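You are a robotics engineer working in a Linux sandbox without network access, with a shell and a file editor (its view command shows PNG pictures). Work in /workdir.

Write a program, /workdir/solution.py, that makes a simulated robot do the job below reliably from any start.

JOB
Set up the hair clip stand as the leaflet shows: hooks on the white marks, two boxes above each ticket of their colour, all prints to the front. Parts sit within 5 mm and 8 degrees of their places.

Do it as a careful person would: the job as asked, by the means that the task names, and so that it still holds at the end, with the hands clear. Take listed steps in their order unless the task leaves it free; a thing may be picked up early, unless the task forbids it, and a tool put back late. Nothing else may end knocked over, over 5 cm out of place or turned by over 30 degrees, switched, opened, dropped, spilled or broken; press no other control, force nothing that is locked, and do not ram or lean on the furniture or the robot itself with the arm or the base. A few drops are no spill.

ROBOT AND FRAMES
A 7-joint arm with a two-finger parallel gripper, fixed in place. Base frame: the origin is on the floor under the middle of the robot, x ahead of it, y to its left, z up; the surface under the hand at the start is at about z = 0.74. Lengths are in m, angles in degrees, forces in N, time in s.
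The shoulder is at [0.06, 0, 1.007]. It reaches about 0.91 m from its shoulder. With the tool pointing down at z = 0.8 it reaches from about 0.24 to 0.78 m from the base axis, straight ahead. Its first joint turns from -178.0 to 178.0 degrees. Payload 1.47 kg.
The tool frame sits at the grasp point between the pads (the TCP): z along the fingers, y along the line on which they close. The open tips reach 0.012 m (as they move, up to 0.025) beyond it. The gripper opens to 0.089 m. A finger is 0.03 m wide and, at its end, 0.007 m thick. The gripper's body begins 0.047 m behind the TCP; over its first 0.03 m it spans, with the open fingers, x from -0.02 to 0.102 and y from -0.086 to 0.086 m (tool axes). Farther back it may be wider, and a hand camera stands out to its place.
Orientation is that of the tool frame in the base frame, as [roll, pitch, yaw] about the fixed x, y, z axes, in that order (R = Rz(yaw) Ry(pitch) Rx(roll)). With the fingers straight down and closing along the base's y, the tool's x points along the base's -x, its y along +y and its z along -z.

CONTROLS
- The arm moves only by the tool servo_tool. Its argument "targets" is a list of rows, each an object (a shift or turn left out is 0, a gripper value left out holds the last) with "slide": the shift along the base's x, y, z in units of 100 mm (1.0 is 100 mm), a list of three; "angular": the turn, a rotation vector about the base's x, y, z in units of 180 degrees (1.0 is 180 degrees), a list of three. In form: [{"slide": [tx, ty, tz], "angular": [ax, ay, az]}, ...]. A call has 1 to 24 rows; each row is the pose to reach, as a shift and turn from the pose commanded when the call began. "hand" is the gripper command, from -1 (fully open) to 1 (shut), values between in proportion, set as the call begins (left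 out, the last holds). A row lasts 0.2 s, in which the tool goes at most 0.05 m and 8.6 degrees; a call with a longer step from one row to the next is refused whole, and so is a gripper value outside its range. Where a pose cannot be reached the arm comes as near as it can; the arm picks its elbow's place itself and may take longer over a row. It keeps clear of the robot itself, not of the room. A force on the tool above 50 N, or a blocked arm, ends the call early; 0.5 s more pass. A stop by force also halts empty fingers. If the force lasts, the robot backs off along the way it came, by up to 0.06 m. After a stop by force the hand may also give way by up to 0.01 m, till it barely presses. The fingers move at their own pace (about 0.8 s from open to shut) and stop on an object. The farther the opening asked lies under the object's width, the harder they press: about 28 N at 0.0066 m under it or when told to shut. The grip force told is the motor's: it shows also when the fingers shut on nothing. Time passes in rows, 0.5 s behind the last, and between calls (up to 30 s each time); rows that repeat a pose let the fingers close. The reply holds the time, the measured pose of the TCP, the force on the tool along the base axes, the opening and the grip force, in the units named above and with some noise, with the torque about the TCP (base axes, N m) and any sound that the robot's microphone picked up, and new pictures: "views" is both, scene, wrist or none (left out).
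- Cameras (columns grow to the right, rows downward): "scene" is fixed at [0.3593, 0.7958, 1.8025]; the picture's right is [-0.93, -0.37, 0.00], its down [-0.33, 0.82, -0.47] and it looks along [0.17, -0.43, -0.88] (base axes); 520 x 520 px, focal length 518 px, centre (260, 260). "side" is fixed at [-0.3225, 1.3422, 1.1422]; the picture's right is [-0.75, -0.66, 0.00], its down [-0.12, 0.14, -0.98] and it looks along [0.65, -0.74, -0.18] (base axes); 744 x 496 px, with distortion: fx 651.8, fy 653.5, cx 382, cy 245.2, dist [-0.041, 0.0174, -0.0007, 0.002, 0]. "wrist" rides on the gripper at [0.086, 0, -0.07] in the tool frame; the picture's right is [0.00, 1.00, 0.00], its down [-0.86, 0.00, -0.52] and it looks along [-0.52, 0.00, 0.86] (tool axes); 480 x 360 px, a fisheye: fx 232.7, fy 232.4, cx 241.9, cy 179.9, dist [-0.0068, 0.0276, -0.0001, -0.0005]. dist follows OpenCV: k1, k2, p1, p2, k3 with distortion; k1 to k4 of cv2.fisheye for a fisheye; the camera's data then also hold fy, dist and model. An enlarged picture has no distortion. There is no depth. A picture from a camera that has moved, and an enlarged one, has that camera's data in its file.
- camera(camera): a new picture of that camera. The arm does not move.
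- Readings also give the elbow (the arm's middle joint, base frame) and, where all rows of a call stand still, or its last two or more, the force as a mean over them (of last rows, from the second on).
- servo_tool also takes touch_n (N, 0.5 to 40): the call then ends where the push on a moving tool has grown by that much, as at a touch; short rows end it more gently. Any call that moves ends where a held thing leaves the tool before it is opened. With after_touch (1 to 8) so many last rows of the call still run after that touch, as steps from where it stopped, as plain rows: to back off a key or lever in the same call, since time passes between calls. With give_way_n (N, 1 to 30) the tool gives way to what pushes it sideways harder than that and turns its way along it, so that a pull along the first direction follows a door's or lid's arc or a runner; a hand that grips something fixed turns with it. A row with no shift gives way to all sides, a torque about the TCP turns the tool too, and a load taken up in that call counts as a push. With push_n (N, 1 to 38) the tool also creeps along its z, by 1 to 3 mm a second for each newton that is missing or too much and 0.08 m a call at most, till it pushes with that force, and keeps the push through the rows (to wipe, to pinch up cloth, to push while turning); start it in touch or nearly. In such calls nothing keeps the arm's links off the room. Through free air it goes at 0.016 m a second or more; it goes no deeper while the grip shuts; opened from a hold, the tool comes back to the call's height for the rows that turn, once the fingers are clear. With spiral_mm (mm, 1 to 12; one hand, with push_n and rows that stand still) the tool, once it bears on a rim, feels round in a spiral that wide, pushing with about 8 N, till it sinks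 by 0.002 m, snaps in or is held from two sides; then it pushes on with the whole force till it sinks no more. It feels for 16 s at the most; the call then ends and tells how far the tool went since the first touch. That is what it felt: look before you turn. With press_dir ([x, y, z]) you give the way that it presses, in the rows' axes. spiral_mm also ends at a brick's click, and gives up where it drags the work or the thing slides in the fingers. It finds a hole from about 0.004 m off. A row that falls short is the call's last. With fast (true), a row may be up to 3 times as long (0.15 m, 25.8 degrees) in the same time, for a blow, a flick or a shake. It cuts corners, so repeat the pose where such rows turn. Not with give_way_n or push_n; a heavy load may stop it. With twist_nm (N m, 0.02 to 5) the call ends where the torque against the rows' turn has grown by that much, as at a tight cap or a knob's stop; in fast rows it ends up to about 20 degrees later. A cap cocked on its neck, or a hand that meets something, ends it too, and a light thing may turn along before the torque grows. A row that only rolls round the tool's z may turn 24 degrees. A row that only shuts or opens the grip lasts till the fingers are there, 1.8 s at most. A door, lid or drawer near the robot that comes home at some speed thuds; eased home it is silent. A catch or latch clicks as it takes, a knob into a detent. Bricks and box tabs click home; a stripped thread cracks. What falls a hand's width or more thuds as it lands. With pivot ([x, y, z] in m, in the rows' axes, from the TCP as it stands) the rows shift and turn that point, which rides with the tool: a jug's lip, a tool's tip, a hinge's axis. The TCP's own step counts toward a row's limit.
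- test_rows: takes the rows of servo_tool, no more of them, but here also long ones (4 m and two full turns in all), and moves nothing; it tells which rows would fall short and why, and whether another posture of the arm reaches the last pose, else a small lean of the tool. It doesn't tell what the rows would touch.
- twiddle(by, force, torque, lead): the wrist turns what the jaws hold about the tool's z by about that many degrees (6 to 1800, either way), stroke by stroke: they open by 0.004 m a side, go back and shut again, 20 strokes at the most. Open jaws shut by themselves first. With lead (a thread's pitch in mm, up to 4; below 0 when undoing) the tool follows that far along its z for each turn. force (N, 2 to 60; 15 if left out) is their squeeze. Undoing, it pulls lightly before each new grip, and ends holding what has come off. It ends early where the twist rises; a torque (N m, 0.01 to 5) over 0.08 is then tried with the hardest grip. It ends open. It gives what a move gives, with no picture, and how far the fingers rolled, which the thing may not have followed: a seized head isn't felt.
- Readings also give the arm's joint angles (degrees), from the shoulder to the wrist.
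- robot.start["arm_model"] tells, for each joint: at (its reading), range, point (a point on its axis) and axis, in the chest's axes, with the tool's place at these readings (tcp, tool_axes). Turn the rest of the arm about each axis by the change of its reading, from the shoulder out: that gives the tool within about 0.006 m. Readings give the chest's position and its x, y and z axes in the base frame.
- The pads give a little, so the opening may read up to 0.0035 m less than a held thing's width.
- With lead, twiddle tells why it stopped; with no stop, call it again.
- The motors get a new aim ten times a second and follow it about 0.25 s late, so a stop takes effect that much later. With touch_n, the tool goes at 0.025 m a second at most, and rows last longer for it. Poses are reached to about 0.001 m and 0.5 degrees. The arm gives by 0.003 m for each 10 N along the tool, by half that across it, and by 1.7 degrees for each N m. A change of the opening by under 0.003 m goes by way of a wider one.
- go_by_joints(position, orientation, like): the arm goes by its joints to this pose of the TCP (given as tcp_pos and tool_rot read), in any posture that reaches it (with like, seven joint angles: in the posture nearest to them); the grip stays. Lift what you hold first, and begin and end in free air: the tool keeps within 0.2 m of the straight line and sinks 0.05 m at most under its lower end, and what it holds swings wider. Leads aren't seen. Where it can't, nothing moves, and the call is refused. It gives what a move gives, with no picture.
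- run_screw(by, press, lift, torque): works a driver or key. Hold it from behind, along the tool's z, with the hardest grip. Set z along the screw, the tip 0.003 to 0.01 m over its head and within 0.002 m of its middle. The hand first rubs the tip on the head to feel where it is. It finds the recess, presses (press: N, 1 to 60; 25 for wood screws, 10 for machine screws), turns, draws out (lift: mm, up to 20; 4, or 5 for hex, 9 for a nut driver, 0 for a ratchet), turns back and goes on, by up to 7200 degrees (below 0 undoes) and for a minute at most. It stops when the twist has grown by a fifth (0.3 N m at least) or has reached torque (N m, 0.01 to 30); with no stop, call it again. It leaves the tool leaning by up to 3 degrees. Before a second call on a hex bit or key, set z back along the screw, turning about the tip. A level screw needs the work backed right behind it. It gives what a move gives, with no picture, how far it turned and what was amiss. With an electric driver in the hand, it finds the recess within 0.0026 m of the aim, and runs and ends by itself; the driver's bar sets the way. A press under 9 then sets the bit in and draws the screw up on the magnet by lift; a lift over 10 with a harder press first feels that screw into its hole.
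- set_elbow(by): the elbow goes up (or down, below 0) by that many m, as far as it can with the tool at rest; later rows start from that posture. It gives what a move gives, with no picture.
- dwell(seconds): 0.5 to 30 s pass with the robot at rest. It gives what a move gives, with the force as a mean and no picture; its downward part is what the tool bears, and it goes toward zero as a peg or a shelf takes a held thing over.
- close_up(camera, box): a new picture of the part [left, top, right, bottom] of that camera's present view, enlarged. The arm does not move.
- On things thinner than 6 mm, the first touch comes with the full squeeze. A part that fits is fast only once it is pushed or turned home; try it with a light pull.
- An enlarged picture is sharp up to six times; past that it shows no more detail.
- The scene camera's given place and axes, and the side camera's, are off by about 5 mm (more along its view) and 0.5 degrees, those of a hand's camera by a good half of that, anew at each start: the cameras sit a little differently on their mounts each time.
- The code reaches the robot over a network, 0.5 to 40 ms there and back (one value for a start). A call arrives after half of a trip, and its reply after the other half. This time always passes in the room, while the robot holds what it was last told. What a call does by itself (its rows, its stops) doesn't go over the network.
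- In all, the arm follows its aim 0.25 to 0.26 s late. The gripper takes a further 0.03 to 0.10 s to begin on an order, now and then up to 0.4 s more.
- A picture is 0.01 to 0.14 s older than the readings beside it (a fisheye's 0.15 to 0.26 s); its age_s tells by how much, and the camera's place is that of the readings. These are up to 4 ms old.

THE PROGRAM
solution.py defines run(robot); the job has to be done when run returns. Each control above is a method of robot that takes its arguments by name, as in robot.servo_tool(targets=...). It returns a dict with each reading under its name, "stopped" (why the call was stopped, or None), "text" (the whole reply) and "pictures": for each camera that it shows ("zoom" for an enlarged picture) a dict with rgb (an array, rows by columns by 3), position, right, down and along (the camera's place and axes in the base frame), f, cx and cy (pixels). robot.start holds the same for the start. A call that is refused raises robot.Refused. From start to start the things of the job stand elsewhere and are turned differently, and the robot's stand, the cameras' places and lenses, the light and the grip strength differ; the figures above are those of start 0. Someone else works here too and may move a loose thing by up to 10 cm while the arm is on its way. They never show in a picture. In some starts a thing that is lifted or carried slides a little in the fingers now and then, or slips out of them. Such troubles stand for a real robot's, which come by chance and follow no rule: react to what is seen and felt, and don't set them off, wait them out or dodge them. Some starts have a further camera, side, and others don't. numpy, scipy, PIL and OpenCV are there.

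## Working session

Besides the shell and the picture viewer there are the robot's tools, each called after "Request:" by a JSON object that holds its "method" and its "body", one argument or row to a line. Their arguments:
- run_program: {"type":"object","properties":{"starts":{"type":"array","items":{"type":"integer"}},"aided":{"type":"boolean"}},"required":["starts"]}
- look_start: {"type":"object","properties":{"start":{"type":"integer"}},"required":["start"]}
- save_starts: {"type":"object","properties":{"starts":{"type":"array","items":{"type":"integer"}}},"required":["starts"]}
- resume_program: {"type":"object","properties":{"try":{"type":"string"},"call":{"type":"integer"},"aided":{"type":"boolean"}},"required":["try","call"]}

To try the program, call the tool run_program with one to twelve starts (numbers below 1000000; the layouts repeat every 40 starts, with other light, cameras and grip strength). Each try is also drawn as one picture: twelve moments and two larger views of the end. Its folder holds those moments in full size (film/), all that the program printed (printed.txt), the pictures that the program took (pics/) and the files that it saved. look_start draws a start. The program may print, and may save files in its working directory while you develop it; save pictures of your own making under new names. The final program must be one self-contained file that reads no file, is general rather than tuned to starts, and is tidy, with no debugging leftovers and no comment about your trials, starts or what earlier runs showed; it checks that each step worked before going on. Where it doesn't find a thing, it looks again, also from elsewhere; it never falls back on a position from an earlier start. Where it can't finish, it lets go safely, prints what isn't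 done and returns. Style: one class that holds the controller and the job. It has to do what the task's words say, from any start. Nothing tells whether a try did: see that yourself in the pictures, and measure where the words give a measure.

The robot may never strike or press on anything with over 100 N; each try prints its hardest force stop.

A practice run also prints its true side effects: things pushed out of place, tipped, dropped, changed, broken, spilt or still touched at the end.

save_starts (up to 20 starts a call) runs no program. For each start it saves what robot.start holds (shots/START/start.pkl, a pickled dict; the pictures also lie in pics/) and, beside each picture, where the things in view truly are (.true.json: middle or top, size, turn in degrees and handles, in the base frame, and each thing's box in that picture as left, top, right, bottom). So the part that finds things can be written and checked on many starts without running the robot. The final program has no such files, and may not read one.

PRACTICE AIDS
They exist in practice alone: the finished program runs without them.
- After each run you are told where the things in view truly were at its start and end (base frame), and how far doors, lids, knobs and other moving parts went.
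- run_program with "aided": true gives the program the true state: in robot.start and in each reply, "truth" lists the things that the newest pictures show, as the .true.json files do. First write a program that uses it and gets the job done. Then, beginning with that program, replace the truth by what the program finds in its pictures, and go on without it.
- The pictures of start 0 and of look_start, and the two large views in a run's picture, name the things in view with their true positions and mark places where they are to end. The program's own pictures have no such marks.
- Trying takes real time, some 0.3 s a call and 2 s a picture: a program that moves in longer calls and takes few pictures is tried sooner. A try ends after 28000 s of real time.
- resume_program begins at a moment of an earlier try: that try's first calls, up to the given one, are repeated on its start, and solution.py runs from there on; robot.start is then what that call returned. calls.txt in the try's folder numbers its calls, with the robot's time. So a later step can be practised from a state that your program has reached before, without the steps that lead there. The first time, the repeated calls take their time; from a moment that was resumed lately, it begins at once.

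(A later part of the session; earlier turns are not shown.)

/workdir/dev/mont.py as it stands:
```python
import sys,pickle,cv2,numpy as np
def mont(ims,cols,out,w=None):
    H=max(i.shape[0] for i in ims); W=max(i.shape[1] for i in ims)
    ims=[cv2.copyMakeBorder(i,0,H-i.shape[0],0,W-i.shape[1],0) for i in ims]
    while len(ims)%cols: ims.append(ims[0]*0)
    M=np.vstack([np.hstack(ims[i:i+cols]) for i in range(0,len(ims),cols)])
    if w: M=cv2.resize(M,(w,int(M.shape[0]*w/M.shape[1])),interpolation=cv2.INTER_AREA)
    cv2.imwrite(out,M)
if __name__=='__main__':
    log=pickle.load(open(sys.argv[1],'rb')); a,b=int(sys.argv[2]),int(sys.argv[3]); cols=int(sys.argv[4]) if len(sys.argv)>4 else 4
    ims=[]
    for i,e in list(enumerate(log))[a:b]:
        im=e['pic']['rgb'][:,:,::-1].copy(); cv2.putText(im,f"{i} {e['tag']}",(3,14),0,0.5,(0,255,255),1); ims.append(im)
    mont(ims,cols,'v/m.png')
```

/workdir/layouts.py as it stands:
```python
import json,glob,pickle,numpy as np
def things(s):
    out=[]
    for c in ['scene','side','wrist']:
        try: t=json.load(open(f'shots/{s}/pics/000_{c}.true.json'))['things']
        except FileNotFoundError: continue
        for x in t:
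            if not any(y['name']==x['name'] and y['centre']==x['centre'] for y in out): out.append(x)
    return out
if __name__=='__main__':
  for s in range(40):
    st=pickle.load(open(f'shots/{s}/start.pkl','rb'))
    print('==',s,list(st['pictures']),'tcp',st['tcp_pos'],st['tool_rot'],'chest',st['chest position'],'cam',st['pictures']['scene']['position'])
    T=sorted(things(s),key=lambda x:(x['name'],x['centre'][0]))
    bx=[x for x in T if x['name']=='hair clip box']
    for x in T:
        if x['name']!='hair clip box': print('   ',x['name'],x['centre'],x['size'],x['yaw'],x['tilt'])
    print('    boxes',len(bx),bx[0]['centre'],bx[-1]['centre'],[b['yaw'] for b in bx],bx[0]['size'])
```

```bash
cd /workdir; cat src/c_vision.py src/d_fit.py src/e_find.py
```

```text
# ---------------------------------------------------------------- pictures

def read_view(picture):
    """A picture with its camera's given pose and lens."""
    given = shift(*np.multiply(picture['position'], 1000))
    axes = np.transpose([picture['right'], picture['down'], picture['along']])
    given[:3, :3] = Rotation.from_matrix(axes).as_matrix()
    return Record(rgb=picture['rgb'], given=given, camera=given,
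                  focal=np.array([picture['f'], picture.get('fy', picture['f'])]),
                  centre=np.array([picture['cx'], picture['cy']]) - 0.5,
                  fisheye=picture['dist'] if picture.get('model') == 'fisheye' else None)


def to_pixels(view, local):
    """Pixels of points given in the camera's axes."""
    if view.fisheye is None:
        return local[..., :2] / np.maximum(local[..., 2:], 1e-3) * view.focal + view.centre
    radius = np.maximum(np.hypot(local[..., :1], local[..., 1:2]), 1e-6)
    angle = np.minimum(np.arctan2(radius, local[..., 2:]), 1.5)
    bent = angle * np.polyval(np.r_[view.fisheye[::-1], 1], angle ** 2)
    return local[..., :2] * bent / radius * view.focal + view.centre


def project(view, points):
    return to_pixels(view, apply(invert(view.camera), points))


def sample(image, pixels):
    """An image's values at a grid of pixels; zero outside it."""
    return cv2.remap(image, pixels.astype(np.float32), None, cv2.INTER_LINEAR)


def large_patches(mask, least_area):
    _, labels, stats, _ = cv2.connectedComponentsWithStats(mask.astype(np.uint8))
    return mask & (stats[labels, cv2.CC_STAT_AREA] > least_area)


def table_pixels(rgb):
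    """The large green patches of a picture."""
    red, green, blue = np.log(cv2.GaussianBlur(rgb, (0, 0), 2).astype(np.float32) + 6).transpose(2, 0, 1)
    return large_patches((2 * green - red - blue > 0.2) & (green > red - 0.03), 0.015 * red.size)


# ---------------------------------------------------------------- measuring by edges

def in_picture(view, points):
    """Which points the view shows, unless a part hides them: in the frame and clear of the hand."""
    pixels, size = project(view, points), np.array(view.rgb.shape[1::-1])
    local, tool = apply(invert(view.camera), points), invert(view.tool)
    hand = hand_blocks(view.opening)[np.r_[0, 5:13]] + np.array([[-2.5], [2.5]])
    return ((pixels > 4).all(1) & (pixels < size - 5).all(1) & (unit(local)[:, 2] > 0.52)
            & ~hidden(apply(tool, points), apply(tool, view.camera[:3, 3]), hand))


def in_sight(view, points, parts):
    """Which points the view shows, with these parts in the way."""
    seen = in_picture(view, points)
    for part in parts:
        back = invert(part.pose)
        seen[seen] = ~hidden(apply(back, points[seen]), apply(back, view.camera[:3, 3]), part.shape.blocks)
    return seen


def outline(view, part):
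    """A part's edge points and their directions in the base frame, as the view sees them."""
    points, tangents = apply(part.pose, part.shape.points), part.shape.tangents @ part.pose[:3, :3].T
    return points + unit(np.cross(tangents, points - view.camera[:3, 3])) * part.shape.radii[:, None], tangents


def edges_in_sight(view, part, parts):
    """Which of a part's edge points the view shows; lines on its front or back do not show at a graze."""
    points = outline(view, part)[0]
    grazed = np.abs(unit(points - view.camera[:3, 3]) @ part.pose[:3, 1]) < 0.25
    return in_sight(view, points, parts) & ~(grazed & part.shape.on_face)


def nearest_edges(view, pixels, normals, reach):
    """Offsets along the normals to the likeliest edges within reach, and their contrasts."""
    if not hasattr(view, 'smooth'):
        view.smooth = cv2.GaussianBlur(np.sqrt(view.rgb.astype(np.float32) + 4), (0, 0), 0.7)
    offsets = np.arange(-np.ceil(reach) - 1, np.ceil(reach) + 1.1, 0.5)
    along = normals[:, ::-1] * [-1, 1]
    profile = sum(sample(view.smooth, (pixels + side * along)[:, None] + offsets[:, None] * normals[:, None])
                  for side in (-1.5, 0, 1.5)) / 3
    slope, offsets = np.linalg.norm(profile[:, 2:] - profile[:, :-2], axis=2), offsets[2:-2]
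    before, here, after = slope[:, :-2], slope[:, 1:-1], slope[:, 2:]
    merit = ((here >= before) & (here > after)) * np.sqrt(here) * np.exp(-(offsets / reach) ** 2)
    best = np.arange(len(pixels)), merit.argmax(1)
    bend = np.minimum(before[best] - 2 * here[best] + after[best], -1e-6)
    between = np.clip(0.25 * (before[best] - after[best]) / bend, -0.25, 0.25)
    return offsets[best[1]] + between, here[best] * (merit[best] > 0)


def match_edges(view, part, seen, reach):
    """Matches the seen edge points to the picture, searching `reach` mm to each side."""
    points, tangents = (array[seen] for array in outline(view, part))
    local = apply(invert(view.camera), points)
    pixels = to_pixels(view, local)
    rates = np.stack([to_pixels(view, local + 0.1 * axis) - pixels for axis in np.eye(3)], 2) / 0.1
    along = np.einsum('nij,nj->ni', rates, tangents @ view.camera[:3, :3])
    normals = unit(along)[:, ::-1] * [-1, 1]
    rates = np.einsum('ni,nij->nj', normals, rates)
    scale = np.linalg.norm(rates, axis=1)
    offsets, contrast = nearest_edges(view, pixels, normals, np.clip(reach * np.median(scale), 2, 25))
    keep = np.linalg.norm(along, axis=1) > 0.25 * scale
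    return Record(points=points[keep], local=local[keep], rates=rates[keep], scale=scale[keep],
                  offsets=offsets[keep], contrast=contrast[keep])


def fit_edges(parts, views, slack, others=(), axes=np.eye(3), mount_slack=None, reaches=(5, 4, 3, 2, 1.5, 1, 1)):
    """Moves the parts till their edges lie on the pictures' edges.

    slack tells how far off a part may be along and about the axes (mm, degrees). With
    mount_slack, the camera's place on the hand is fitted too and its change is returned.
    Each part gets `support`, the share of its visible edges found, and `seen`, their number.
    """
    to_radians = np.r_[1, 1, 1, np.radians([1, 1, 1])]
    spread = np.r_[np.tile(slack * to_radians, len(parts)), (mount_slack or [1e-6] * 6) * to_radians]
    total, mount, seen = np.zeros(len(spread)), np.eye(4), {}
    for number, reach in enumerate(reaches):
        rows, offsets, weights, widths = [], [], [], []
        for (i, part), (j, view) in itertools.product(enumerate(parts), enumerate(views)):
            if number % 3 == 0:
                seen[i, j] = edges_in_sight(view, part, [*parts, *others])
            if seen[i, j].sum() < 3:
                continue
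            match = match_edges(view, part, seen[i, j], reach)
            pull, row = match.rates @ view.camera[:3, :3].T, np.zeros((len(match.offsets), len(spread)))
            row[:, 6 * i:6 * i + 6] = np.hstack([pull @ axes, np.cross(match.points - middle_of(part), pull) @ axes])
            row[:, -6:] = -np.hstack([match.rates, np.cross(match.local, match.rates)])
            rows.append(row)
            offsets.append(match.offsets)
            weights.append(np.clip(match.contrast / 0.4, 0, 1) * (match.contrast > 0.08))
            widths.append(np.maximum(0.6, 0.25 * reach * match.scale))
        if not rows:
            break
        rows, offsets, weights, widths = map(np.concatenate, (rows, offsets, weights, widths))
        step = np.zeros(len(spread))
        for softening in (3, 2, 1, 1):
            weighted = rows.T * (0.3 * weights / (widths ** 2 + ((offsets - rows @ step) / softening) ** 2))
            step = np.linalg.solve(weighted @ rows + np.diag(spread ** -2), weighted @ offsets - total / spread ** 2)
        total += step
        for part, own in zip(parts, step.reshape(-1, 6)):
            middle = middle_of(part)
            part.pose = shift(*middle) @ from_step(np.r_[axes @ own[:3], axes @ own[3:]]) @ shift(*-middle) @ part.pose
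        mount = mount @ from_step(step[-6:])
        for view in views:
            view.camera = view.camera @ from_step(step[-6:])
    for part in parts:
        part.support, part.seen = edge_support(part, views, [*parts, *others])
    return mount


def edge_support(part, views, parts):
    """The share of a part's visible edges that the pictures show in place, and their number."""
    found = []
    for view in views:
        seen = edges_in_sight(view, part, parts)
        if seen.sum() >= 3:
            match = match_edges(view, part, seen, 1)
            found += list((match.contrast > 0.12) & (np.abs(match.offsets) < np.maximum(0.9, 0.5 * match.scale)))
    return (np.mean(found) if found else 0.0), len(found)


# ---------------------------------------------------------------- finding by colours

# Each colour as log(red / green), log(blue / green) and log(brightness), against the table's.
PALETTE = [('table', 0.02, 0.0, -0.1), ('white', 0.17, 0.17, 0.45), ('black', 0.1, 0.17, -1.2),
           ('brown', 0.45, -0.17, -0.35), ('red', 0.66, -0.08, 0.1), ('orange', 0.7, -0.48, 0.0),
           ('purple', 0.45, 0.66, -0.1), ('pink', 0.76, 0.4, 0.1), ('magenta', 1.15, 0.6, -0.2)]
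BOX_COLOURS = ('pink', 'purple', 'orange')


def colour_maps(rgb, usual_table):
    """For each colour, how well each pixel matches it (0 to 1), judged against the table nearby."""
    logs = np.log(cv2.GaussianBlur(rgb, (0, 0), 0.7).astype(np.float32) + 4)
    table = table_pixels(rgb)
    typical = np.median(logs[table], axis=0) if table.mean() > 0.03 else np.log(np.float32(usual_table) + 4)
    weight = cv2.erode(table.astype(np.float32), np.ones((7, 7)))[..., None]
    nearby = cv2.blur(cv2.blur(np.dstack([(logs - typical) * weight, weight]), (71, 71)), (71, 71))
    logs = logs - typical - nearby[..., :3] / (nearby[..., 3:] + 0.05)
    red, blue, light = logs[..., 0] - logs[..., 1], logs[..., 2] - logs[..., 1], logs.mean(2)
    misses = np.array([np.sqrt((red - r) ** 2 + (blue - b) ** 2 + 0.06 * (light - l) ** 2) for _, r, b, l in PALETTE])
    shares = np.exp((misses.min(0) - misses) / 0.04)
    maps = dict(zip([name for name, *_ in PALETTE], shares / shares.sum(0)))
    maps['sign'] = maps['magenta'] + maps['pink'] + maps['red'] + 0.8 * maps['white']
    return maps


def open_pixels(view, covered=()):
    """1 where the view shows the room, 0 on the hand, on the covered parts and off the lens."""
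    rows, columns = np.indices(view.rgb.shape[:2])
    mask = np.ones(rows.shape, np.float32)
    if view.fisheye is not None:
        mask[np.hypot(columns - view.centre[0], rows - view.centre[1]) > 1.04 * view.focal[0]] = 0
    grid = np.array(list(itertools.product(np.linspace(0, 1, 5), repeat=3)))
    bodies = [(view.tool, hand_blocks(view.opening)[np.r_[0, 5:13]])] + [(p.pose, p.shape.blocks) for p in covered]
    for pose, blocks in bodies:
        for low, high in blocks:
            local = apply(invert(view.camera) @ pose, low - 2 + grid * (high - low + 4))
            if (local[:, 2] > 5).any():
                pixels = np.clip(to_pixels(view, local[local[:, 2] > 5]), -5000, 5000).astype(np.int32)
                cv2.fillConvexPoly(mask, cv2.convexHull(pixels), 0)
    return mask


def colour_template(shape, rest, colour, gap):
    """Pairs of points just in and just out of a resting part, on a few levels: (point, (colour, within))."""
    random = np.random.default_rng(0)
    pieces = [(own, random.uniform(low, high, (800, 3))) for (low, high), own in zip(shape.blocks, shape.colours) if own]
    pieces += [('white', a + random.uniform(size=(800, 1)) * (b - a)) for a, b, _ in shape.rods]
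    pieces = [(colour if own == 'own' else own, apply(rest, points)) for own, points in pieces]
    heights = np.concatenate([points[:, 2] for _, points in pieces])
    top, spacing = heights.max() - 1, max(3, np.ptp(heights) / 8)
    widths = np.array([np.linalg.norm(np.ptp(points[:, :2], axis=0)) for _, points in pieces])
    template, solid = [], shape.body if shape.rods else shape.blocks
    for (own, points), width in zip(pieces, widths):
        points[:, 2] = np.maximum(top - np.round((top - points[:, 2]) / spacing) * spacing, heights.min() + 3)
        around = points + unit(random.normal(size=points.shape) * [1, 1, 0]) * random.uniform(gap, 3 * gap, (800, 1))
        valid = (inside(apply(invert(rest), points), solid, 1.5).any(1)
                 & ~inside(apply(invert(rest), around), solid, gap).any(1))
        for i in np.nonzero(valid)[0][:round(90 * width / widths.sum())]:
            template += [(points[i], (own, True)), (around[i], (own, False))]
    return template


def colour_evidence(views, grid, keys):
    """For each (colour, within), how well the grid's points fit being in or out of such a thing.

    A point through which any view shows bare table is empty.
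    """
    pixels = [project(view, grid) for view in views]
    visible = np.array([sample(view.open, at) for view, at in zip(views, pixels)])

    def shown(colour):
        return visible * np.array([sample(view.colours[colour], at) for view, at in zip(views, pixels)])

    empty, count = shown('table').max(0), np.maximum(visible.sum(0), 1)
    return {(colour, within): shown(colour).sum(0) / count - 0.5 * empty if within
            else 0.5 * empty - (shown(colour) + 1 - visible).min(0) for colour, within in keys}


def colour_search(views, template, centre, radius, step, yaws, count, allowed):
    """The best few (score, pose) for a template, turned and set at allowed places about the centre."""
    points = np.array([point for point, _ in template])
    half, rim = int(radius / step), int(np.hypot(points[:, 0], points[:, 1]).max() / step) + 2
    size, ticks = 2 * half + 1, np.arange(-half - rim, half + rim + 1) * step
    grid = np.dstack(np.meshgrid(centre[0] + ticks, centre[1] + ticks, [0], indexing='ij'))
    evidence = {z: colour_evidence(views, grid + [0, 0, z], {key for point, key in template if point[2] == z})
                for z in np.unique(points[:, 2])}
    layers = [evidence[point[2]][key] for point, key in template]
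    places = grid[rim:-rim, rim:-rim]
    scores = np.tile(np.where(allowed(places + [0, 0, TABLE_Z]), 0, -9).astype(np.float32), (len(yaws), 1, 1))
    for score, yaw in zip(scores, yaws):
        cells = np.round(apply(turn('z', yaw), points)[:, :2] / step).astype(int) + rim
        for (i, j), layer in zip(cells, layers):
            cv2.scaleAdd(layer[i:i + size, j:j + size], 2 / len(layers), score, score)
    found = []
    for _ in range(count):
        k, i, j = np.unravel_index(scores.argmax(), scores.shape)
        found.append((scores[k, i, j], shift(*places[i, j]) @ turn('z', yaws[k])))
        alike, span = np.abs((yaws - yaws[k] + 180) % 360 - 180) < 30, int(24 / step)
        scores[alike, max(0, i - span):i + span + 1, max(0, j - span):j + span + 1] = -9
    return found


def candidates(views, kind, colour, rest, centre, radius, allowed, count):
    """Likely places of a part that rests in the given way, each with its colour `score`."""
    shape, step = SHAPES[kind], min(radius / 60 + 1, 4 if kind == 'hook' else 8)
    rest = shift(*-apply(rest, shape.middle)[:2], TABLE_Z) @ rest
    coarse, fine = (colour_template(shape, rest, colour, gap) for gap in (max(4, step), 4))
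    parts = []
    for score, pose in colour_search(views, coarse, centre, radius, step, np.arange(0, 360, 4), count, allowed):
        if score > 0.1:
            yaws = np.degrees(np.arctan2(pose[1, 0], pose[0, 0])) + np.arange(-8, 8.1, 1)
            (score, pose), = colour_search(views, fine, pose[:2, 3], 14, 2, yaws, 1, allowed)
            parts.append(new_part(kind, pose @ rest, colour))
            parts[-1].score = score
    return parts


def bare_table(views):
    """Points at which the views show nothing but the table top, and the free radius about each."""
    ticks = np.arange(-1200, 1201, 10.0)
    grid = np.dstack(np.meshgrid(ticks, ticks, [TABLE_Z], indexing='ij'))
    green = colour_evidence(views, grid, [('table', True)])['table', True] > 0.3
    green = large_patches(cv2.erode(green.astype(np.uint8), np.ones((3, 3))) > 0, 100)
    return grid[green], 10 * cv2.distanceTransform(green.astype(np.uint8), cv2.DIST_L2, 5)[green]


def on_table(points, corners, margin):
    """Which points lie over the table, at least the margin in from its edge."""
    inward = unit(np.roll(corners, -1, axis=0) - corners)[:, ::-1] * [-1, 1]
    return (points[..., :2] @ inward.T - (corners * inward).sum(1) > margin).all(-1)


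def bodies_of(parts):
    """The parts' collision blocks as obstacles."""
    return tuple(map(np.concatenate, zip(*[solids(part.pose, part.shape.body) for part in parts])))


def colour_support(views, part, parts):
    """The share of a box's visible top and sides that has its colour, or that colour's shades."""
    rim = [(x, y, z) for y in (-5, 5) for x, z in
           [(x, 72.3) for x in range(-24, 25, 6)] + [(x, z) for x in (-28.3, 28.3) for z in range(6, 70, 10)]]
    points, shares = apply(part.pose, rim), []
    for view in views:
        seen = in_sight(view, points, parts)
        if seen.any():
            coloured = sum(view.colours[colour] for colour in (part.colour, 'brown', 'red'))
            shares += list(sample(coloured, project(view, points[seen])[None])[0])
    return np.mean(shares) if shares else 0.0


def patch(x0, x1, y, z0, z1):
    return np.array(list(itertools.product(np.linspace(x0, x1, 35), [y], np.linspace(z0, z1, 9))))


def face_pixels(view, part, points, parts):
    """The pixels of points on a part's front or back, if the view shows most of them and not at a graze."""
    points = apply(part.pose, points)
    seen = in_sight(view, points, parts) & (np.abs(unit(view.camera[:3, 3] - points) @ part.pose[:3, 1]) > 0.3)
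    return project(view, points[seen])[None] if seen.mean() > 0.5 else None


def saturation(view, pixels):
    colours = np.log(sample(view.rgb, pixels)[0] + 4.0)
    return np.ptp(colours, axis=1).mean()


def print_evidence(views, part, parts):
    """Above zero where the views show a part's print on the front of its model, below where on the back.

    A box has a pale window under its title on its front only, and the sign is coloured on its front only.
    """
    evidence = 0.0
    for view, side in itertools.product(views, (-1, 1)):
        if part.kind == 'box':
            window, title = (face_pixels(view, part, patch(-21, 21, 8.3 * side, *zone), parts)
                             for zone in ((41, 54), (59, 70)))
            if window is not None and title is not None:
                evidence -= side * (0.72 - saturation(view, window) / saturation(view, title))
        elif part.kind == 'sign':
            face = face_pixels(view, part, patch(-120, 120, 2.3 * side, 25, 58), parts)
            if face is not None:
                evidence -= side * (saturation(view, face) - 0.45)
    return evidence


def apart(a, b, distance=22):
    return np.linalg.norm(middle_of(a) - middle_of(b)) > distance


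HOLDERS = {'bar': 'bar holder', 'hook': 'hook holder', 'box': 'carton', 'sign': 'sign holder'}
STOCK = {kind: [(holder, None, 1), (kind, None, 3 if kind == 'hook' else 1)] for kind, holder in HOLDERS.items()}
STOCK['box'][1:] = [('box', colour, 2) for colour in BOX_COLOURS]

# How parts stand, in or beside their holders, and how they lie when they have fallen.
RESTS = {'bar': [shift(z=13)], 'box': [shift(z=4)], 'sign': [shift(z=4)],
         'hook': [shift(z=z) @ turn('x', tilt) for z, tilt in ((49, 0), (38, 17), (29, 12), (29, -5))]}
FALLEN = {'bar': [shift(z=4) @ turn('x', 90)], 'box': [shift(z=8) @ turn('x', 90)],
          'sign': [shift(z=2) @ turn('x', 90)],
          'hook': [shift(z=14) @ turn('x', 8) @ turn('y', side) for side in (90, -90)]}
SET_DOWN = {'bar': [shift(z=11)], 'box': [np.eye(4)], 'sign': [], 'hook': [shift(z=29) @ turn('x', 12)]}

# Arcs from which the table is surveyed: radius and height.
SWEEPS = ((440, 400), (360, 460), (500, 380), (440, 400))

# How far off a part may be, along and about three axes.
LEVEL = [5, 5, 0.02, 0.005, 0.005, 3]
STANDING = [5, 5, 1.5, 0.2, 0.2, 3]
LOOSE = [4, 4, 4, 6, 6, 4]
MOUNTED = {'bar': [2, 0.02, 0.3, 0.02, 0.2, 0.02], 'hook': [3, 1, 1.5, 3, 0.5, 0.5], 'box': [1.5, 3, 1.5, 1.5, 1.5, 3],
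           'sign': [2, 0.5, 0.3, 1, 0.2, 0.2]}
HELD = {'bar': [3, 0.1, 5, 0.1, 3, 0.1], 'hook': [0.3, 0.1, 5, 0.1, 0.2, 0.1], 'box': [0.3, 0.1, 5, 0.1, 0.2, 0.1],
        'sign': [0.02, 0.1, 0.02, 0.1, 0.02, 0.1]}
WIDE_REACHES = (12, 9, 7, 5, 3, 2, 1.5, 1, 1)
```

```bash
cd /workdir; cat src/f_grips.py; cat dev/overlay.py; cat dev/env.py; cat dev/judge.py
```

```text
# ---------------------------------------------------------------- grips and routes

DOWN = turn('y', 180)
CLOSING = {'x': turn('z', 90) @ DOWN, 'y': DOWN, 'z': turn('x', 90) @ DOWN}


def make_grips(axis, face, gap, xs, ys, zs, pitches, rolls=(0,), cost=0.0):
    """Ways to pinch the block `face` of a part along one of its axes, with a cost for each.

    `hold` is the tool's pose in the held part. `reach` is its pose before the fingers close:
    with a roll, they stand askew and tip the part into line as they shut.
    """
    width = np.ptp(face[:, 'xyz'.index(axis)])
    tip = fingertip(width)
    pad = np.array(list(itertools.product(np.arange(-14, 15, 2.0), [0], tip - np.arange(1, 36, 2.0))))
    holds, reaches, costs = [], [], []
    for point, pitch in itertools.product(itertools.product(xs, ys, zs), pitches):
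        hold = shift(*point) @ CLOSING[axis] @ turn('y', pitch) @ shift(z=5 - tip)
        touching = apply(hold, pad)[inside(apply(hold, pad), face[None])[:, 0]]
        if len(touching) < 20:
            continue
        off_middle = np.linalg.norm((touching.mean(0) - face.mean(0))[:2])
        for roll, flip in itertools.product(rolls, (np.eye(4), turn('z', 180))):
            holds.append(hold @ flip)
            reaches.append(shift(*point) @ turn('x', roll) @ shift(*np.negative(point)) @ holds[-1])
            costs.append(cost + 100 / len(touching) + off_middle / 15 + abs(pitch) / 30 + abs(roll) / 5 + bool(roll))
    return Record(width=width, opening=width + 2 * gap, holds=np.array(holds), reaches=np.array(reaches),
                  costs=np.array(costs))


def gap_costs(gaps):
    """What it costs to pass things by so few mm."""
    return np.where(gaps > 1.2, 1.5 * np.maximum(0, 6 / np.maximum(gaps, 1) - 1), np.inf)


def both_ways(*values):
    return sorted({sign * value for value in values for sign in (1, -1)}, key=abs)


BAR, CLIP = block(-135, 135, -4, 4, -11, 11), block(-13, 13, -7.8, 7.8, -26, 0)
BOX, SIGN = block(-28, 28, -8, 8, 0, 72), block(-135, 135, -2, 2, 0, 62)
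PITCHES = both_ways(0, 10, 20, 30, 40, 50)
GRIPS = {
    'bar': [make_grips('y', BAR, 7, both_ways(0, 20, 40), [0], (-3, 0, 3, 6, 9), PITCHES[:9], range(-42, 43, 7))],
    'hook': [make_grips('y', CLIP, 5.5, both_ways(0, 4, 8), [0], (-9, -6, -3), PITCHES),
             make_grips('y', CLIP, 5, both_ways(0, 3, 6), [0], (-8, -5, -2), both_ways(60, 70, 80))],
    'box': [make_grips('x', BOX, 6, [0], both_ways(0, 3, 6), (58, 64, 69), PITCHES),
            make_grips('x', BOX, 6, [0], both_ways(5, 7, 9), (42, 54), both_ways(40, 50, 60, 70), cost=1)],
    'sign': [make_grips('y', SIGN, 8, both_ways(0, 20, 40), [0], (34, 44, 50), PITCHES)],
}
RELEASE_GAP = 4.0
BACK_OFF = 60.0
LIFTS = {'bar': 80, 'hook': 60, 'box': 110, 'sign': 70}
BAR_SEAT = shift(0, 30.3, 161)
HOOK_SEAT = shift(z=15)
SIGN_SEAT = shift(0, 55.2, 200)
ROWS = (-7.2, -30.2)
HOLE_PLAY = 4.2
INSPECTED = list(itertools.product((-110, 110), (-60, 45), (120, 180)))
APPROACHES = {'bar': ((-12, 65), (-2, 26), (0, 24)), 'hook': ((0, 48), (0, 32)), 'sign': ((0, 48), (0, 30))}
NUDGES = dict.fromkeys(APPROACHES, [(0, y, 0) for y in both_ways(0, 1.2, 2.4)])
NUDGES['box'] = [(0, 0, 0), (0, 0, -3), (0, 0, 3), (3, 0, 0), (-3, 0, 0)]
# A part that stops this near its place holds there by itself.
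NEAR_ENOUGH = {'bar': 12, 'hook': 8, 'box': 8, 'sign': 16}


def list_steps(tickets):
    """The leaflet's steps, in their order."""
    def step(name, kind, base=None, colour=None, **place):
        return Record(name=name, kind=kind, base=base, colour=colour, part=None, last_seen=None, tries=0, **place)

    bar = step('bar', 'bar')
    hooks = [step(f'hook over the {tickets[x]} ticket', 'hook', bar, x=x) for x in sorted(MARKS, key=abs)]
    boxes = [step(f'{row} {tickets[hook.x]} box', 'box', hook, tickets[hook.x], y=y)
             for row, y in zip(('rear', 'front'), ROWS) for hook in hooks]
    return [bar, *hooks, *boxes, step('sign', 'sign')]


def seat_of(step, stand):
    """Where a step's part belongs, in the stand's frame."""
    if step.kind in ('bar', 'sign'):
        return BAR_SEAT if step.kind == 'bar' else SIGN_SEAT
    if step.kind == 'hook':
        bar = apply(invert(stand.pose), step.base.part.pose[:3, 3])
        return shift(bar[0] / 2 + step.x, bar[1], BAR_SEAT[2, 3]) @ HOOK_SEAT
    return on_rod(step, stand, step.y) @ shift(z=-HOLE_PLAY)


def on_rod(step, stand, y):
    """A box's pose in the stand's frame with its hole centred on its hook's rod, or ahead of it."""
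    rod = apply(invert(stand.pose) @ step.base.part.pose, ROD)[::-1]
    return shift(np.interp(y, rod[:, 1], rod[:, 0]), y, np.interp(y, rod[:, 1], rod[:, 2]) - HOLE_Z)


def route_for(step, stand):
    """The poses that a step's part passes through: waiting, lined up, on its way, and in its place."""
    seat = seat_of(step, stand)
    if step.kind == 'box':
        bend, tip = apply(invert(stand.pose) @ step.base.part.pose, ROD)[1:, 1]
        stops = [on_rod(step, stand, y) for y in (tip - 38, tip - 8, tip, bend, step.y)]
    else:
        stops = [shift(0, y, z) @ seat for y, z in APPROACHES[step.kind]]
    return [stand.pose @ stop for stop in stops + [seat]]


def likely_poses(step, stand):
    """Where a mounted part may be found: a long one may be in at one end only, a hanging one may have slid."""
    seat = stand.pose @ seat_of(step, stand)
    if step.kind in ('bar', 'sign'):
        return [seat] + [seat @ shift(z=9.5) @ turn('y', tilt) for tilt in both_ways(4)]
    along = stand.pose[:3, 0 if step.kind == 'hook' else 1]
    return [shift(*offset * along) @ blend(step.part.pose, seat, 0.25) for offset in both_ways(0, 6, 12, 18, 24)]


def misfit(step, stand):
    """How far a step's part is from its place: along what carries it and upward (mm), and turned (degrees)."""
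    seat, pose = seat_of(step, stand), invert(stand.pose) @ step.part.pose
    mark = np.zeros(3) if step.kind == 'hook' else step.part.shape.middle
    offset = apply(pose, mark) - apply(seat, mark)
    return offset[1 if step.kind == 'box' else 0], offset[2], difference(pose, seat)[1]




# ================= development overlay
import pickle, time, os, traceback
exec(open('/workdir/dev/data.py').read())
LOG=[]; TRUTH={}
_fit=fit_edges; _ev=print_evidence; _print=print
def say(*a): print(f'[{Dev.now:.0f}]',*a,flush=True)
def print(*a,**k):
    if 'file' not in k: say('PRINT',*a)
    if not str(a[0]).startswith('Not done'): _print(*a,**k)
def true_err(p):
    c=[x for x in Dev.truth if NAMES.get(x['name'],x['name'])==p.kind]
    if not c: return ''
    m=middle_of(p); x=min(c,key=lambda x:np.linalg.norm(np.multiply(x['centre'],1000)-m))
    return f"ERR {np.round(p.pose[:3,:3].T@(m-np.multiply(x['centre'],1000)),1)} y{x['yaw']:.0f} t{x['tilt']:.0f}"
def print_evidence(views,part,parts):
    e=_ev(views,part,parts)
    if e: say('  print',part.kind,f'{e:.2f}')
    return e
def fit_edges(parts,views,slack,others=(),**kw):
    before=[p.pose for p in parts]; m=_fit(parts,views,slack,others,**kw)
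    if not Dev.quiet:
        for p,b in zip(parts,before):
            d=to_step(invert(b)@p.pose); say('  fit',brief(p),'d',np.round(d[:3],1),np.round(np.degrees(d[3:]),1),'v',[v.n for v in views][:3],true_err(p))
        LOG.append(('fit',[v.n for v in views],[(p.kind,p.pose,p.colour) for p in parts],[(p.kind,p.pose,p.colour) for p in others],[v.camera for v in views],before))
    return m
class Spy:
    def __init__(s,robot): s.r=robot; s.calls=0; s.start=robot.start; s.Refused=robot.Refused
    def __getattr__(s,n):
        f=getattr(s.r,n)
        def g(**k):
            s.calls+=1; r=f(**k)
            if r.get('truth') and n!='close_up':
                old=Dev.all_truth; Dev.truth=r['truth']
                for x in r['truth']:
                    if not any(y['name']==x['name'] and np.linalg.norm(np.subtract(y['centre'],x['centre']))<0.004 for y in old):
                        old.append(x)
                        if Dev.surveyed and not(Dev.job.held and NAMES.get(x['name'])==Dev.job.held.kind and np.linalg.norm(np.subtract(x['centre'],r['tcp_pos']))<0.09): say('  TRUTH new',x['name'],x['centre'],x['yaw'],x['tilt'])
            return r
        return g
class Dev(HairClipStand):
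    now=0; quiet=False; views=[]; truth=[]; all_truth=[]; surveyed=False
    def note(s,r):
        Dev.now=r['time_s']; s.force=r['contact_force']; s.torque=r['torque']
        if r['stopped']: say('  stopped:',r['stopped'][:50],r['contact_force'],'at',r['tcp_pos'],'call',s.robot.calls)
        for l in r['text'].split('\n'):
            if 'sound' in l or 'heard' in l: say('  ',l)
        return super().note(r)
    def survey(s,*a):
        super().survey(*a); Dev.surveyed=True; say('tickets',[t.colour for t in s.steps[4:7]])
    def wrist_view(s,pic):
        v=super().wrist_view(pic); v.n=len(Dev.views); Dev.views.append(Record(**vars(v))); return v
    def find(s,views,kind,*a,**k):
        Dev.quiet=True; t=time.time()
        try: out=super().find(views,kind,*a,**k)
        finally: Dev.quiet=False
        for p in out: say('found',brief(p),f'c={p.score:.2f}','v',views[0].n,true_err(p))
        if not out: say('found no',kind)
        LOG.append(('find',[v.n for v in views],[(p.kind,p.pose,p.colour) for p in out],[(p.kind,p.pose,p.colour,p.mounted) for p in s.parts],[v.camera for v in views]))
        return out
    def jump(s,pose,q):
        q0=s.joints; super().jump(pose,q); e=to_step(invert(pose)@s.tool)
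        if np.abs(s.joints-q).max()>20 or np.linalg.norm(e[:3])>2: say('  jump',np.round(q),'got',np.round(s.joints),'err',np.round(e[:3],1),np.round(np.degrees(e[3:]),2))
    def trim(s):
        a=s.tool[:3,3]-s.aim[:3,3]; super().trim(); b=s.tool[:3,3]-s.aim[:3,3]
        if np.any(a!=b): say('  trim',np.round(a,1),np.round(b,1))
    def slide(s,poses,touch=None,**k):
        r=super().slide(poses,touch,**k)
        if touch:
            F=s.stand.pose[:3,:3].T; say('  slide touch' if r else '  slide free','end-goal',np.round(F@(s.tool[:3,3]-poses[-1][:3,3]),1),'F',np.round(F@s.force,1),'T',np.round(F@s.torque,2))
        return r
    def set_opening(s,o):
        super().set_opening(o)
        if o==0: say('  grip',round(s.opening,1),'F',s.force)
    def hover(s,part,*a,**k):
        say('== hover',brief(part),'call',s.robot.calls); p=super().hover(part,*a,**k)
        say('plan',f'cost {p.cost:.1f}',np.round(p.reach[:3,3]),np.round(p.reach[:3,2],2),np.round(p.joints)); return p
    def inspect(s):
        Dev.quiet=True; n=len(Dev.views)
        try: super().inspect()
        finally: Dev.quiet=False
        st=[t for t in s.steps if t.part]
        LOG.append(('fit',list(range(n,len(Dev.views))),[(t.part.kind,t.part.pose,t.part.colour) for t in st],[('stand',s.stand.pose,None)],[v.camera for v in Dev.views[n:]]))
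        say('  inspect v',n,f'stand {s.stand.support:.2f}',' | '.join(f"{t.kind[:2]} {' '.join(f'{x:.1f}' for x in misfit(t,s.stand))} s{100*t.part.support:.0f}" for t in st))
        if Dev.truth: say('   errs',' '.join(true_err(t.part)[4:] for t in st))
    def travel(s,pose,q):
        m=max(s.way_margin(w) for w in s.ways_to(q)) if s.way_margin([s.joints,q])<1 and not any(s.way_margin(w)>=1 for w in s.ways_to(q)) else 1
        if m<1: say(f'  way margin {m:.2f} gap {s.leeway(s.joints[None])[1][0]:.1f} -> {s.leeway(q[None])[1][0]:.1f}')
        super().travel(pose,q)
    def adjust(s,step): say('== ADJUST',step.kind); super().adjust(step)
    def regrip(s,part,route): say('== REGRIP',brief(part)); super().regrip(part,route)
def run(robot):
    t=time.time(); job=Dev.job=Dev(Spy(robot))
    try: job.run()
    except Exception: say(traceback.format_exc()); _print('CRASH',traceback.format_exc()[-200:])
    _print('DONE',f'{Dev.now:.0f}s',' '.join(f'{t.kind[0]}{t.tries}' for t in job.steps))
    say('mount',np.round(to_step(job.mount_error)*[1,1,1,1e3,1e3,1e3],1),f'real {time.time()-t:.0f}s')
    for v in Dev.views: v.rgb=cv2.imencode('.jpg',v.rgb,[cv2.IMWRITE_JPEG_QUALITY,95,cv2.IMWRITE_JPEG_SAMPLING_FACTOR,cv2.IMWRITE_JPEG_SAMPLING_FACTOR_444])[1]
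    pickle.dump(dict(views=Dev.views,log=LOG,table=job.table,table_rgb=job.table_rgb,mount=job.mount_error,parts=[(p.kind,p.pose,p.colour) for p in job.parts],mounted=[p.mounted for p in job.parts],arm=job.arm,truth=Dev.all_truth),open('log.pkl','wb'))
import glob,time
for _f in sorted(glob.glob('/workdir/src/[a-y]_*.py')): exec(compile(open(_f).read(),_f,'exec'))
exec(open('/workdir/dev/data.py').read())
"""python3 dev/judge.py RUN : the end state against the places, from the newest truth in each log."""
import sys,glob,pickle,numpy as np
exec(open('/workdir/dev/env.py').read())
for d in sorted(glob.glob(f'/workdir/runs/{sys.argv[1]}_start*'),key=lambda d:int(d.split('start')[1])):
    try: L=pickle.load(open(d+'/log.pkl','rb'))
    except Exception: print(d,'no log'); continue
    t=open(d+'/trace.txt').read().split('\n')
    ins=[l for l in t if 'inspect v' in l]
    print(d.split('/')[-1],'adj',sum('ADJUST' in l for l in t),'regrip',sum('REGRIP' in l for l in t),'|',' '.join(x.split()[0][0]+x.split()[1] for x in ins[-1].split('stand')[1][5:].split('|')) if ins and '|' in ins[-1] else '', t[-2].split('real')[-1])
```

```bash
cd /workdir; cat dev/data.py; ls dev; ls runs/019_start1; grep -n "stopped\|PRINT" runs/019_start1/trace.txt | head -30; nproc
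```

```text
import pickle,glob,json,sys
sys.path.insert(0,'/workdir'); sys.path.insert(0,'/workdir/dev')
from mont import mont
from layouts import things
def truth_of(s,log):
    T=[]
    for x in [x for r in log for x in r.get('truth',[])]+things(s%40):
        if not any(y['name']==x['name'] and y['centre']==x['centre'] for y in T): T.append(x)
    return T
def surveys():
    for f in sorted(glob.glob('/workdir/runs/01[01]_start*/survey.pkl'),key=lambda f:int(f.split('start')[1].split('/')[0])):
        s=int(f.split('start')[1].split('/')[0]); log=pickle.load(open(f,'rb')); yield s,log,truth_of(s,log)
def tool_of(r):
    T=shift(*np.multiply(r['tcp_pos'],1000)); T[:3,:3]=Rotation.from_euler('xyz',r['tool_rot'],degrees=True).as_matrix(); return T
def view_of(r):
    v=read_view(r['pictures']['wrist']); v.tool=tool_of(r); v.opening=r['opening']*1000; return v
NAMES={'peg stand':'stand','hook bar':'bar','header sign':'sign','bar hook':'hook','hair clip box':'box','slotted carton':'carton'}
def true_parts(T):
    out=[]
    for x in T:
        k=NAMES.get(x['name'],x['name'])
        if k not in SHAPES: continue
        m=SHAPES[k].middle if k!='hook' else np.array([0,-40.5,-15])
        out.append(new_part(k,shift(*np.multiply(x['centre'],1000))@turn('z',x['yaw'])@turn('x',x['tilt'])@shift(*-m)))
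    return out
def overlay(v,parts,sc=2,box=None,occl=True):
    h,w=v.rgb.shape[:2]; x0,y0,x1,y1=box or (0,0,w,h)
    im=cv2.resize((255*(v.rgb[y0:y1,x0:x1,::-1]/255)**.75).astype(np.uint8),None,fx=sc,fy=sc,interpolation=cv2.INTER_CUBIC)
    for p in parts:
        P=outline(v,p)[0]
        if occl: P=P[in_sight(v,P,parts)]
        for u in project(v,P)-[x0,y0]:
            if np.abs(u).max()<3000: cv2.circle(im,tuple(((u+.5)*sc*8-4).astype(int)),8,(0,0,255) if p.kind!='box' else (0,255,255),-1,cv2.LINE_AA,3)
    return im
def brief(p):
    e=Rotation.from_matrix(p.pose[:3,:3]).as_euler('xyz',degrees=True)
    return f"{p.kind}{'/'+p.colour if p.colour else ''} {np.round(middle_of(p),1)} {np.round(e,1)} s={getattr(p,'support',0):.2f}/{getattr(p,'seen',0)}"
np.set_printoptions(precision=2,suppress=True,linewidth=200)
def load_run(d):
    L=pickle.load(open(f'/workdir/runs/{d}/log.pkl','rb'))
    for v in L['views']: v.rgb=cv2.imdecode(v.rgb,1)
    return L
def fits_of(L,n):
    return [e for e in L['log'] if n in e[1]]
def show_fit(L,n,k=0,sc=1,box=None,plain=False):
    v=L['views'][n]; es=fits_of(L,n)
    if plain or not es: return overlay(v,[],sc,box)
    e=es[k]; v.camera=e[4][e[1].index(n)]
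    return overlay(v,[new_part(*p) for p in e[2]],sc,box)
__pycache__
base.py
cal0.npy
data.py
env.py
geo.py
judge.py
kin.py
m_hook.py
m_hook2.py
m_stand.py
m_stand2.py
meas.py
mont.py
overlay.py
shapefit.py
x_bias.py
x_calib.py
x_insp.py
x_leaf.py
x_print.py
calls.txt
film
film.png
log.pkl
pics
printed.txt
solution.py
trace.txt
182:[455] PRINT a move through free air was stopped
184:[456]   stopped: stopped in row 2: the force on the tool changed by [-0.1, 2.1, -1.6] at [0.5303, 0.0703, 0.8938] call 310
186:[456] PRINT there is no clear way
192:[462] PRINT there is no clear way
195:[464] PRINT a move was refused: it found no way there; nothing moved
196:[464] PRINT Not done: the front orange box is not in its place.
197:[464] PRINT Not done: the sign is not in its place.
2
```

```bash
cd /workdir; tail -32 runs/019_start1/trace.txt | cut -c1-260; tail -12 runs/019_start1/calls.txt | cut -c1-400
```

```text
[440]   grip 54.8 F [0.6, -0.5, 2.6]
[448]   fit box/orange [503.6  52.4 993.5] [  0.2   0.2 -81. ] s=0.73/228 d [ 0.2 -0.1  0.3] [-0.   0.1 -0. ] v [110, 111] ERR [ 0.5 -0.5 -0.5] y-81 t0
[448]   print box 0.33
[448]   fit stand [585.3 152.8 849.2] [  0.1  -0.  -80.8] s=0.77/242 d [ 0.2 -0.3  0. ] [0.  0.  0.1] v [110] ERR [ 1.3  0.1 -0.8] y-81 t0
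[448]   way margin 0.88 gap 40.0 -> 19.4
[451]   fit box/orange [504.   52.7 863.3] [  0.3   0.2 -81. ] s=0.68/228 d [0.1 0.2 0. ] [ 0.1  0.  -0. ] v [112, 113] ERR [ 0.3 -0.  -0.7] y-81 t0
[451]   print box -0.08
[451]   fit stand [585.6 153.  849.2] [  0.1  -0.  -80.7] s=0.82/82 d [-0.1  0.3 -0. ] [0.  0.  0.1] v [112, 113] ERR [ 1.1  0.4 -0.8] y-81 t0
[451]   TRUTH new peg stand [0.575, 0.131, 0.85] -77.0 0
[451]   TRUTH new hook bar [0.604, 0.137, 0.901] -77.0 0
[451]   TRUTH new bar hook [0.564, 0.129, 0.9] -77.0 2
[451]   TRUTH new hair clip box [0.548, 0.211, 0.854] -77.0 1
[451]   TRUTH new hair clip box [0.525, 0.205, 0.856] -77.0 1
[451]   TRUTH new bar hook [0.584, 0.041, 0.901] -74.0 0
[451]   TRUTH new bar hook [0.545, 0.21, 0.9] -77.0 2
[455] PRINT a move through free air was stopped
[455]   way margin 0.01 gap 0.0 -> 20.3
[456]   stopped: stopped in row 2: the force on the tool changed by [-0.1, 2.1, -1.6] at [0.5303, 0.0703, 0.8938] call 310
[456]   slide touch end-goal [ -0.4  -3.6 -15.5] F [-2.1  0.2 -1.6] T [-0.04  0.01  0.02]
[456] PRINT there is no clear way
[456]   way margin -2.66 gap 1.2 -> 40.0
[458]   slide free end-goal [ 0.7 -3.6  0.6] F [-1.8 -1.  -1.1] T [ 0.01  0.06 -0.  ]
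[460]   slide free end-goal [ 0.9 -3.4  0.7] F [-0.2  0.1 -0.4] T [ 0.05 -0.02 -0.02]
[461]   slide free end-goal [ 1.  -3.9  0.4] F [-0.1  0.6 -0. ] T [ 0.02  0.01 -0.  ]
[462]   slide free end-goal [ 1.2 -3.3  0.5] F [1.4 0.5 0.2] T [-0.03  0.01  0.03]
[462] PRINT there is no clear way
[462]   way margin -0.90 gap -2.5 -> 20.3
[464]   slide free end-goal [ 2.2 -3.7  0.7] F [ 0.1  0.2 -1.2] T [ 0.02  0.02 -0.02]
[464] PRINT a move was refused: it found no way there; nothing moved
[464] PRINT Not done: the front orange box is not in its place.
[464] PRINT Not done: the sign is not in its place.
[464] mount [-0.2  2.6  1.8 -1.4  2.8 -5.4] real 692s
304 447.6 s close_up
305 449.0 s go_by_joints
306 450.0 s go_by_joints
307 450.7 s servo_tool
308 450.8 s close_up
309 455.1 s go_by_joints
310 456.5 s servo_tool
311 458.4 s servo_tool
312 459.7 s servo_tool
313 461.1 s servo_tool
314 462.4 s servo_tool
315 464.5 s servo_tool
```

```bash
cd /workdir; grep -n -B8 -A14 "free air was stopped" runs/019_start4/trace.txt | cut -c1-220 | grep -v "TRUTH" | head -50
```

```text
187:[444] PRINT a move through free air was stopped
188-[444]   way margin 0.09 gap 2.9 -> 25.1
189-[445]   stopped: stopped in row 2: the force on the tool changed by [-1.0, -1.7, -1.7] at [0.4176, 0.1668, 0.8901] call 316
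190-[445]   slide touch end-goal [  0.1  -2.7 -15.5] F [ 1.9 -0.7 -1.7] T [ 0.   -0.06  0.06]
191-[445] PRINT there is no clear way
192-[445]   way margin -0.55 gap 4.6 -> 40.0
193-[447]   slide free end-goal [-1.  -2.   2.2] F [1.2 0.4 0.3] T [-0.    0.    0.01]
194-[449]   slide free end-goal [-1.9 -1.5  0.8] F [ 1.4  0.2 -0.4] T [-0.01 -0.   -0.  ]
195-[450]   slide free end-goal [-0.6 -2.1  1.7] F [ 0.5  0.2 -0.6] T [-0.    0.01 -0.02]
196-[451]   slide free end-goal [-1.1 -2.1  1.1] F [ 0.6  0.2 -0.4] T [ 0.02  0.03 -0.03]
197-[451] PRINT there is no clear way
198-[451]   way margin -0.32 gap -0.9 -> 25.1
199-[453]   slide free end-goal [-0.8 -2.9  1.3] F [ 0.2 -0.3  0.6] T [ 0.01  0.03 -0.01]
200-[463]   stopped: stopped in row 7: the force on the tool changed by [0.2, 0.4, 1.2] at [0.3501, 0.2472, 0.8147] call 325
201-[463]   slide touch end-goal [-0.7 -0.3  5.9] F [-0.4  0.1  1.2] T [-0.02 -0.03  0.01]
```

```bash
cd /workdir; grep -n -B10 -A16 "shifted too far" runs/019_start2/trace.txt | cut -c1-220 | head -60; grep -n "PRINT" runs/019_start2/trace.txt
```

```text
68-[184]    errs [-0.3  0.3  0.7] y55 t0 [0.  1.2 0.5] y55 t0 [0.4 1.7 0.4] y55 t0
69-[184] == hover hook [621.9 -86.1 775. ] [ -0.1   0.9 -35.4] s=0.73/327 call 121
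70-[192]   fit hook [622.3 -86.9 775. ] [ -0.1   0.9 -35.6] s=0.72/238 d [ 0.9 -0.4  0. ] [ 0.   0.  -0.1] v [48, 49] ERR [-0.6 -0.3  2. ] y-36 t1
71-[192] plan cost 3.3 [-0.  0. 14.] [ 0.  0. -1.] [-5. 29.  0. 95.  0. 57. 30.]
72-[194]   trim [0.6 0.4 0.6] [-0.8  0.3 -1.2]
73-[196]   slide free end-goal [-0.4  1.8  0.1] F [ 0.1 -0.  -0.7] T [-0.02 -0.   -0.  ]
74-[197]   trim [-1.7  0.7  0.1] [ 0.3 -0.4 -0.1]
75-[198]   grip 15.7 F [-0.4, -0.5, -0.2]
76-[204]   fit hook [ 573.  -251.6 1078.7] [-0.1  0.3 55.1] s=0.54/168 d [ 0.   0.2 -1. ] [0.  0.  0.1] v [50, 51] ERR [-0.5 -0.3  0.7] y55 t1
77-[204]   fit hook [ 573.2 -251.3 1079.2] [-0.  -0.4 55.1] s=0.53/170 d [ 0.2  0.2 -0.5] [ 0.1 -0.7  0.1] v [50, 51] ERR [-0.2 -0.3  1.2] y55 t1
78:[204] PRINT the hook has shifted too far in the fingers
79-[210]   trim [-0.6 -0.3 -0.3] [-0.8 -0.2  0.5]
80-[212]   stopped: stopped in row 7: the force on the tool changed by [-0.5, 0.8, 1.8] at [0.3496, -0.2173, 0.7842] call 143
81-[212]   slide touch end-goal [-1.   0.3  7.5] F [0.4 0.9 1.8] T [-0.06  0.05  0.05]
82-[225]   inspect v 52 stand 0.73 ba 0.9 0.4 0.2 s76 | ho 1.9 -0.3 0.6 s81 | ho 1.2 -1.1 0.2 s79
83-[225]    errs [-0.3  0.5  0.7] y55 t0 [-0.   1.3  0.4] y55 t0 [0.2 1.7 0.3] y55 t0
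84-[240] found hook [ 348.7 -250.6  749.6] [ 9.9  0.8 -0.2] s=0.76/364 c=1.24 v 56 ERR [-1.3  0.7  1.5] y0 t11
85-[240] == hover hook [ 348.7 -250.6  749.6] [ 9.9  0.8 -0.2] s=0.76/364 call 160
86-[247]   fit hook [ 349.7 -250.9  749.6] [9.9 0.8 0.5] s=0.80/258 d [ 0.5 -0.3  0.1] [-0.   0.1  0.7] v [59, 60] ERR [-0.3  0.3  1.6] y0 t11
87-[247] plan cost 1.8 [-0.  0. 14.] [ 0.  0. -1.] [-41.  -3.   0. 141.   9.  49. -48.]
88-[250]   slide free end-goal [-0.5  0.3 -0.2] F [ 0.6  0.3 -0.2] T [-0.04 -0.01 -0.03]
89-[251]   grip 15.6 F [-0.1, -0.7, 0.8]
90-[256]   fit hook [ 572.4 -251.2 1080. ] [ 0.1  0.4 55.4] s=0.74/170 d [ 0.   0.2 -0.2] [-0.  0. -0.] v [61, 62] ERR [-0.5  0.4  1. ] y55 t0
91-[256]   fit stand [ 516.1 -315.3  850. ] [ 0.1  0.1 55.4] s=0.79/359 d [0.9 0.1 0. ] [-0.  -0.   0.1] v [61] ERR [ 0.9  1.7 -0. ] y55 t0
92-[258]   fit hook [ 572.9 -250.7  950.4] [ 0.1  0.2 55.4] s=0.82/168 d [-0.   0.2  0.7] [-0. -0. -0.] v [63, 64] ERR [-0.3  1.1  1.4] y55 t0
93-[258]   fit stand [ 516. -316.  850.] [ 0.1  0.1 55.4] s=0.78/548 d [-0.7 -0.3 -0. ] [ 0. -0.  0.] v [63, 64] ERR [ 0.2  1.4 -0. ] y55 t0
94-[261]   slide free end-goal [ 0.4 -0.3  1.7] F [-0.1  0.9  4.1] T [0.01 0.06 0.01]
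78:[204] PRINT the hook has shifted too far in the fingers
107:[294] PRINT there is no clear way
```

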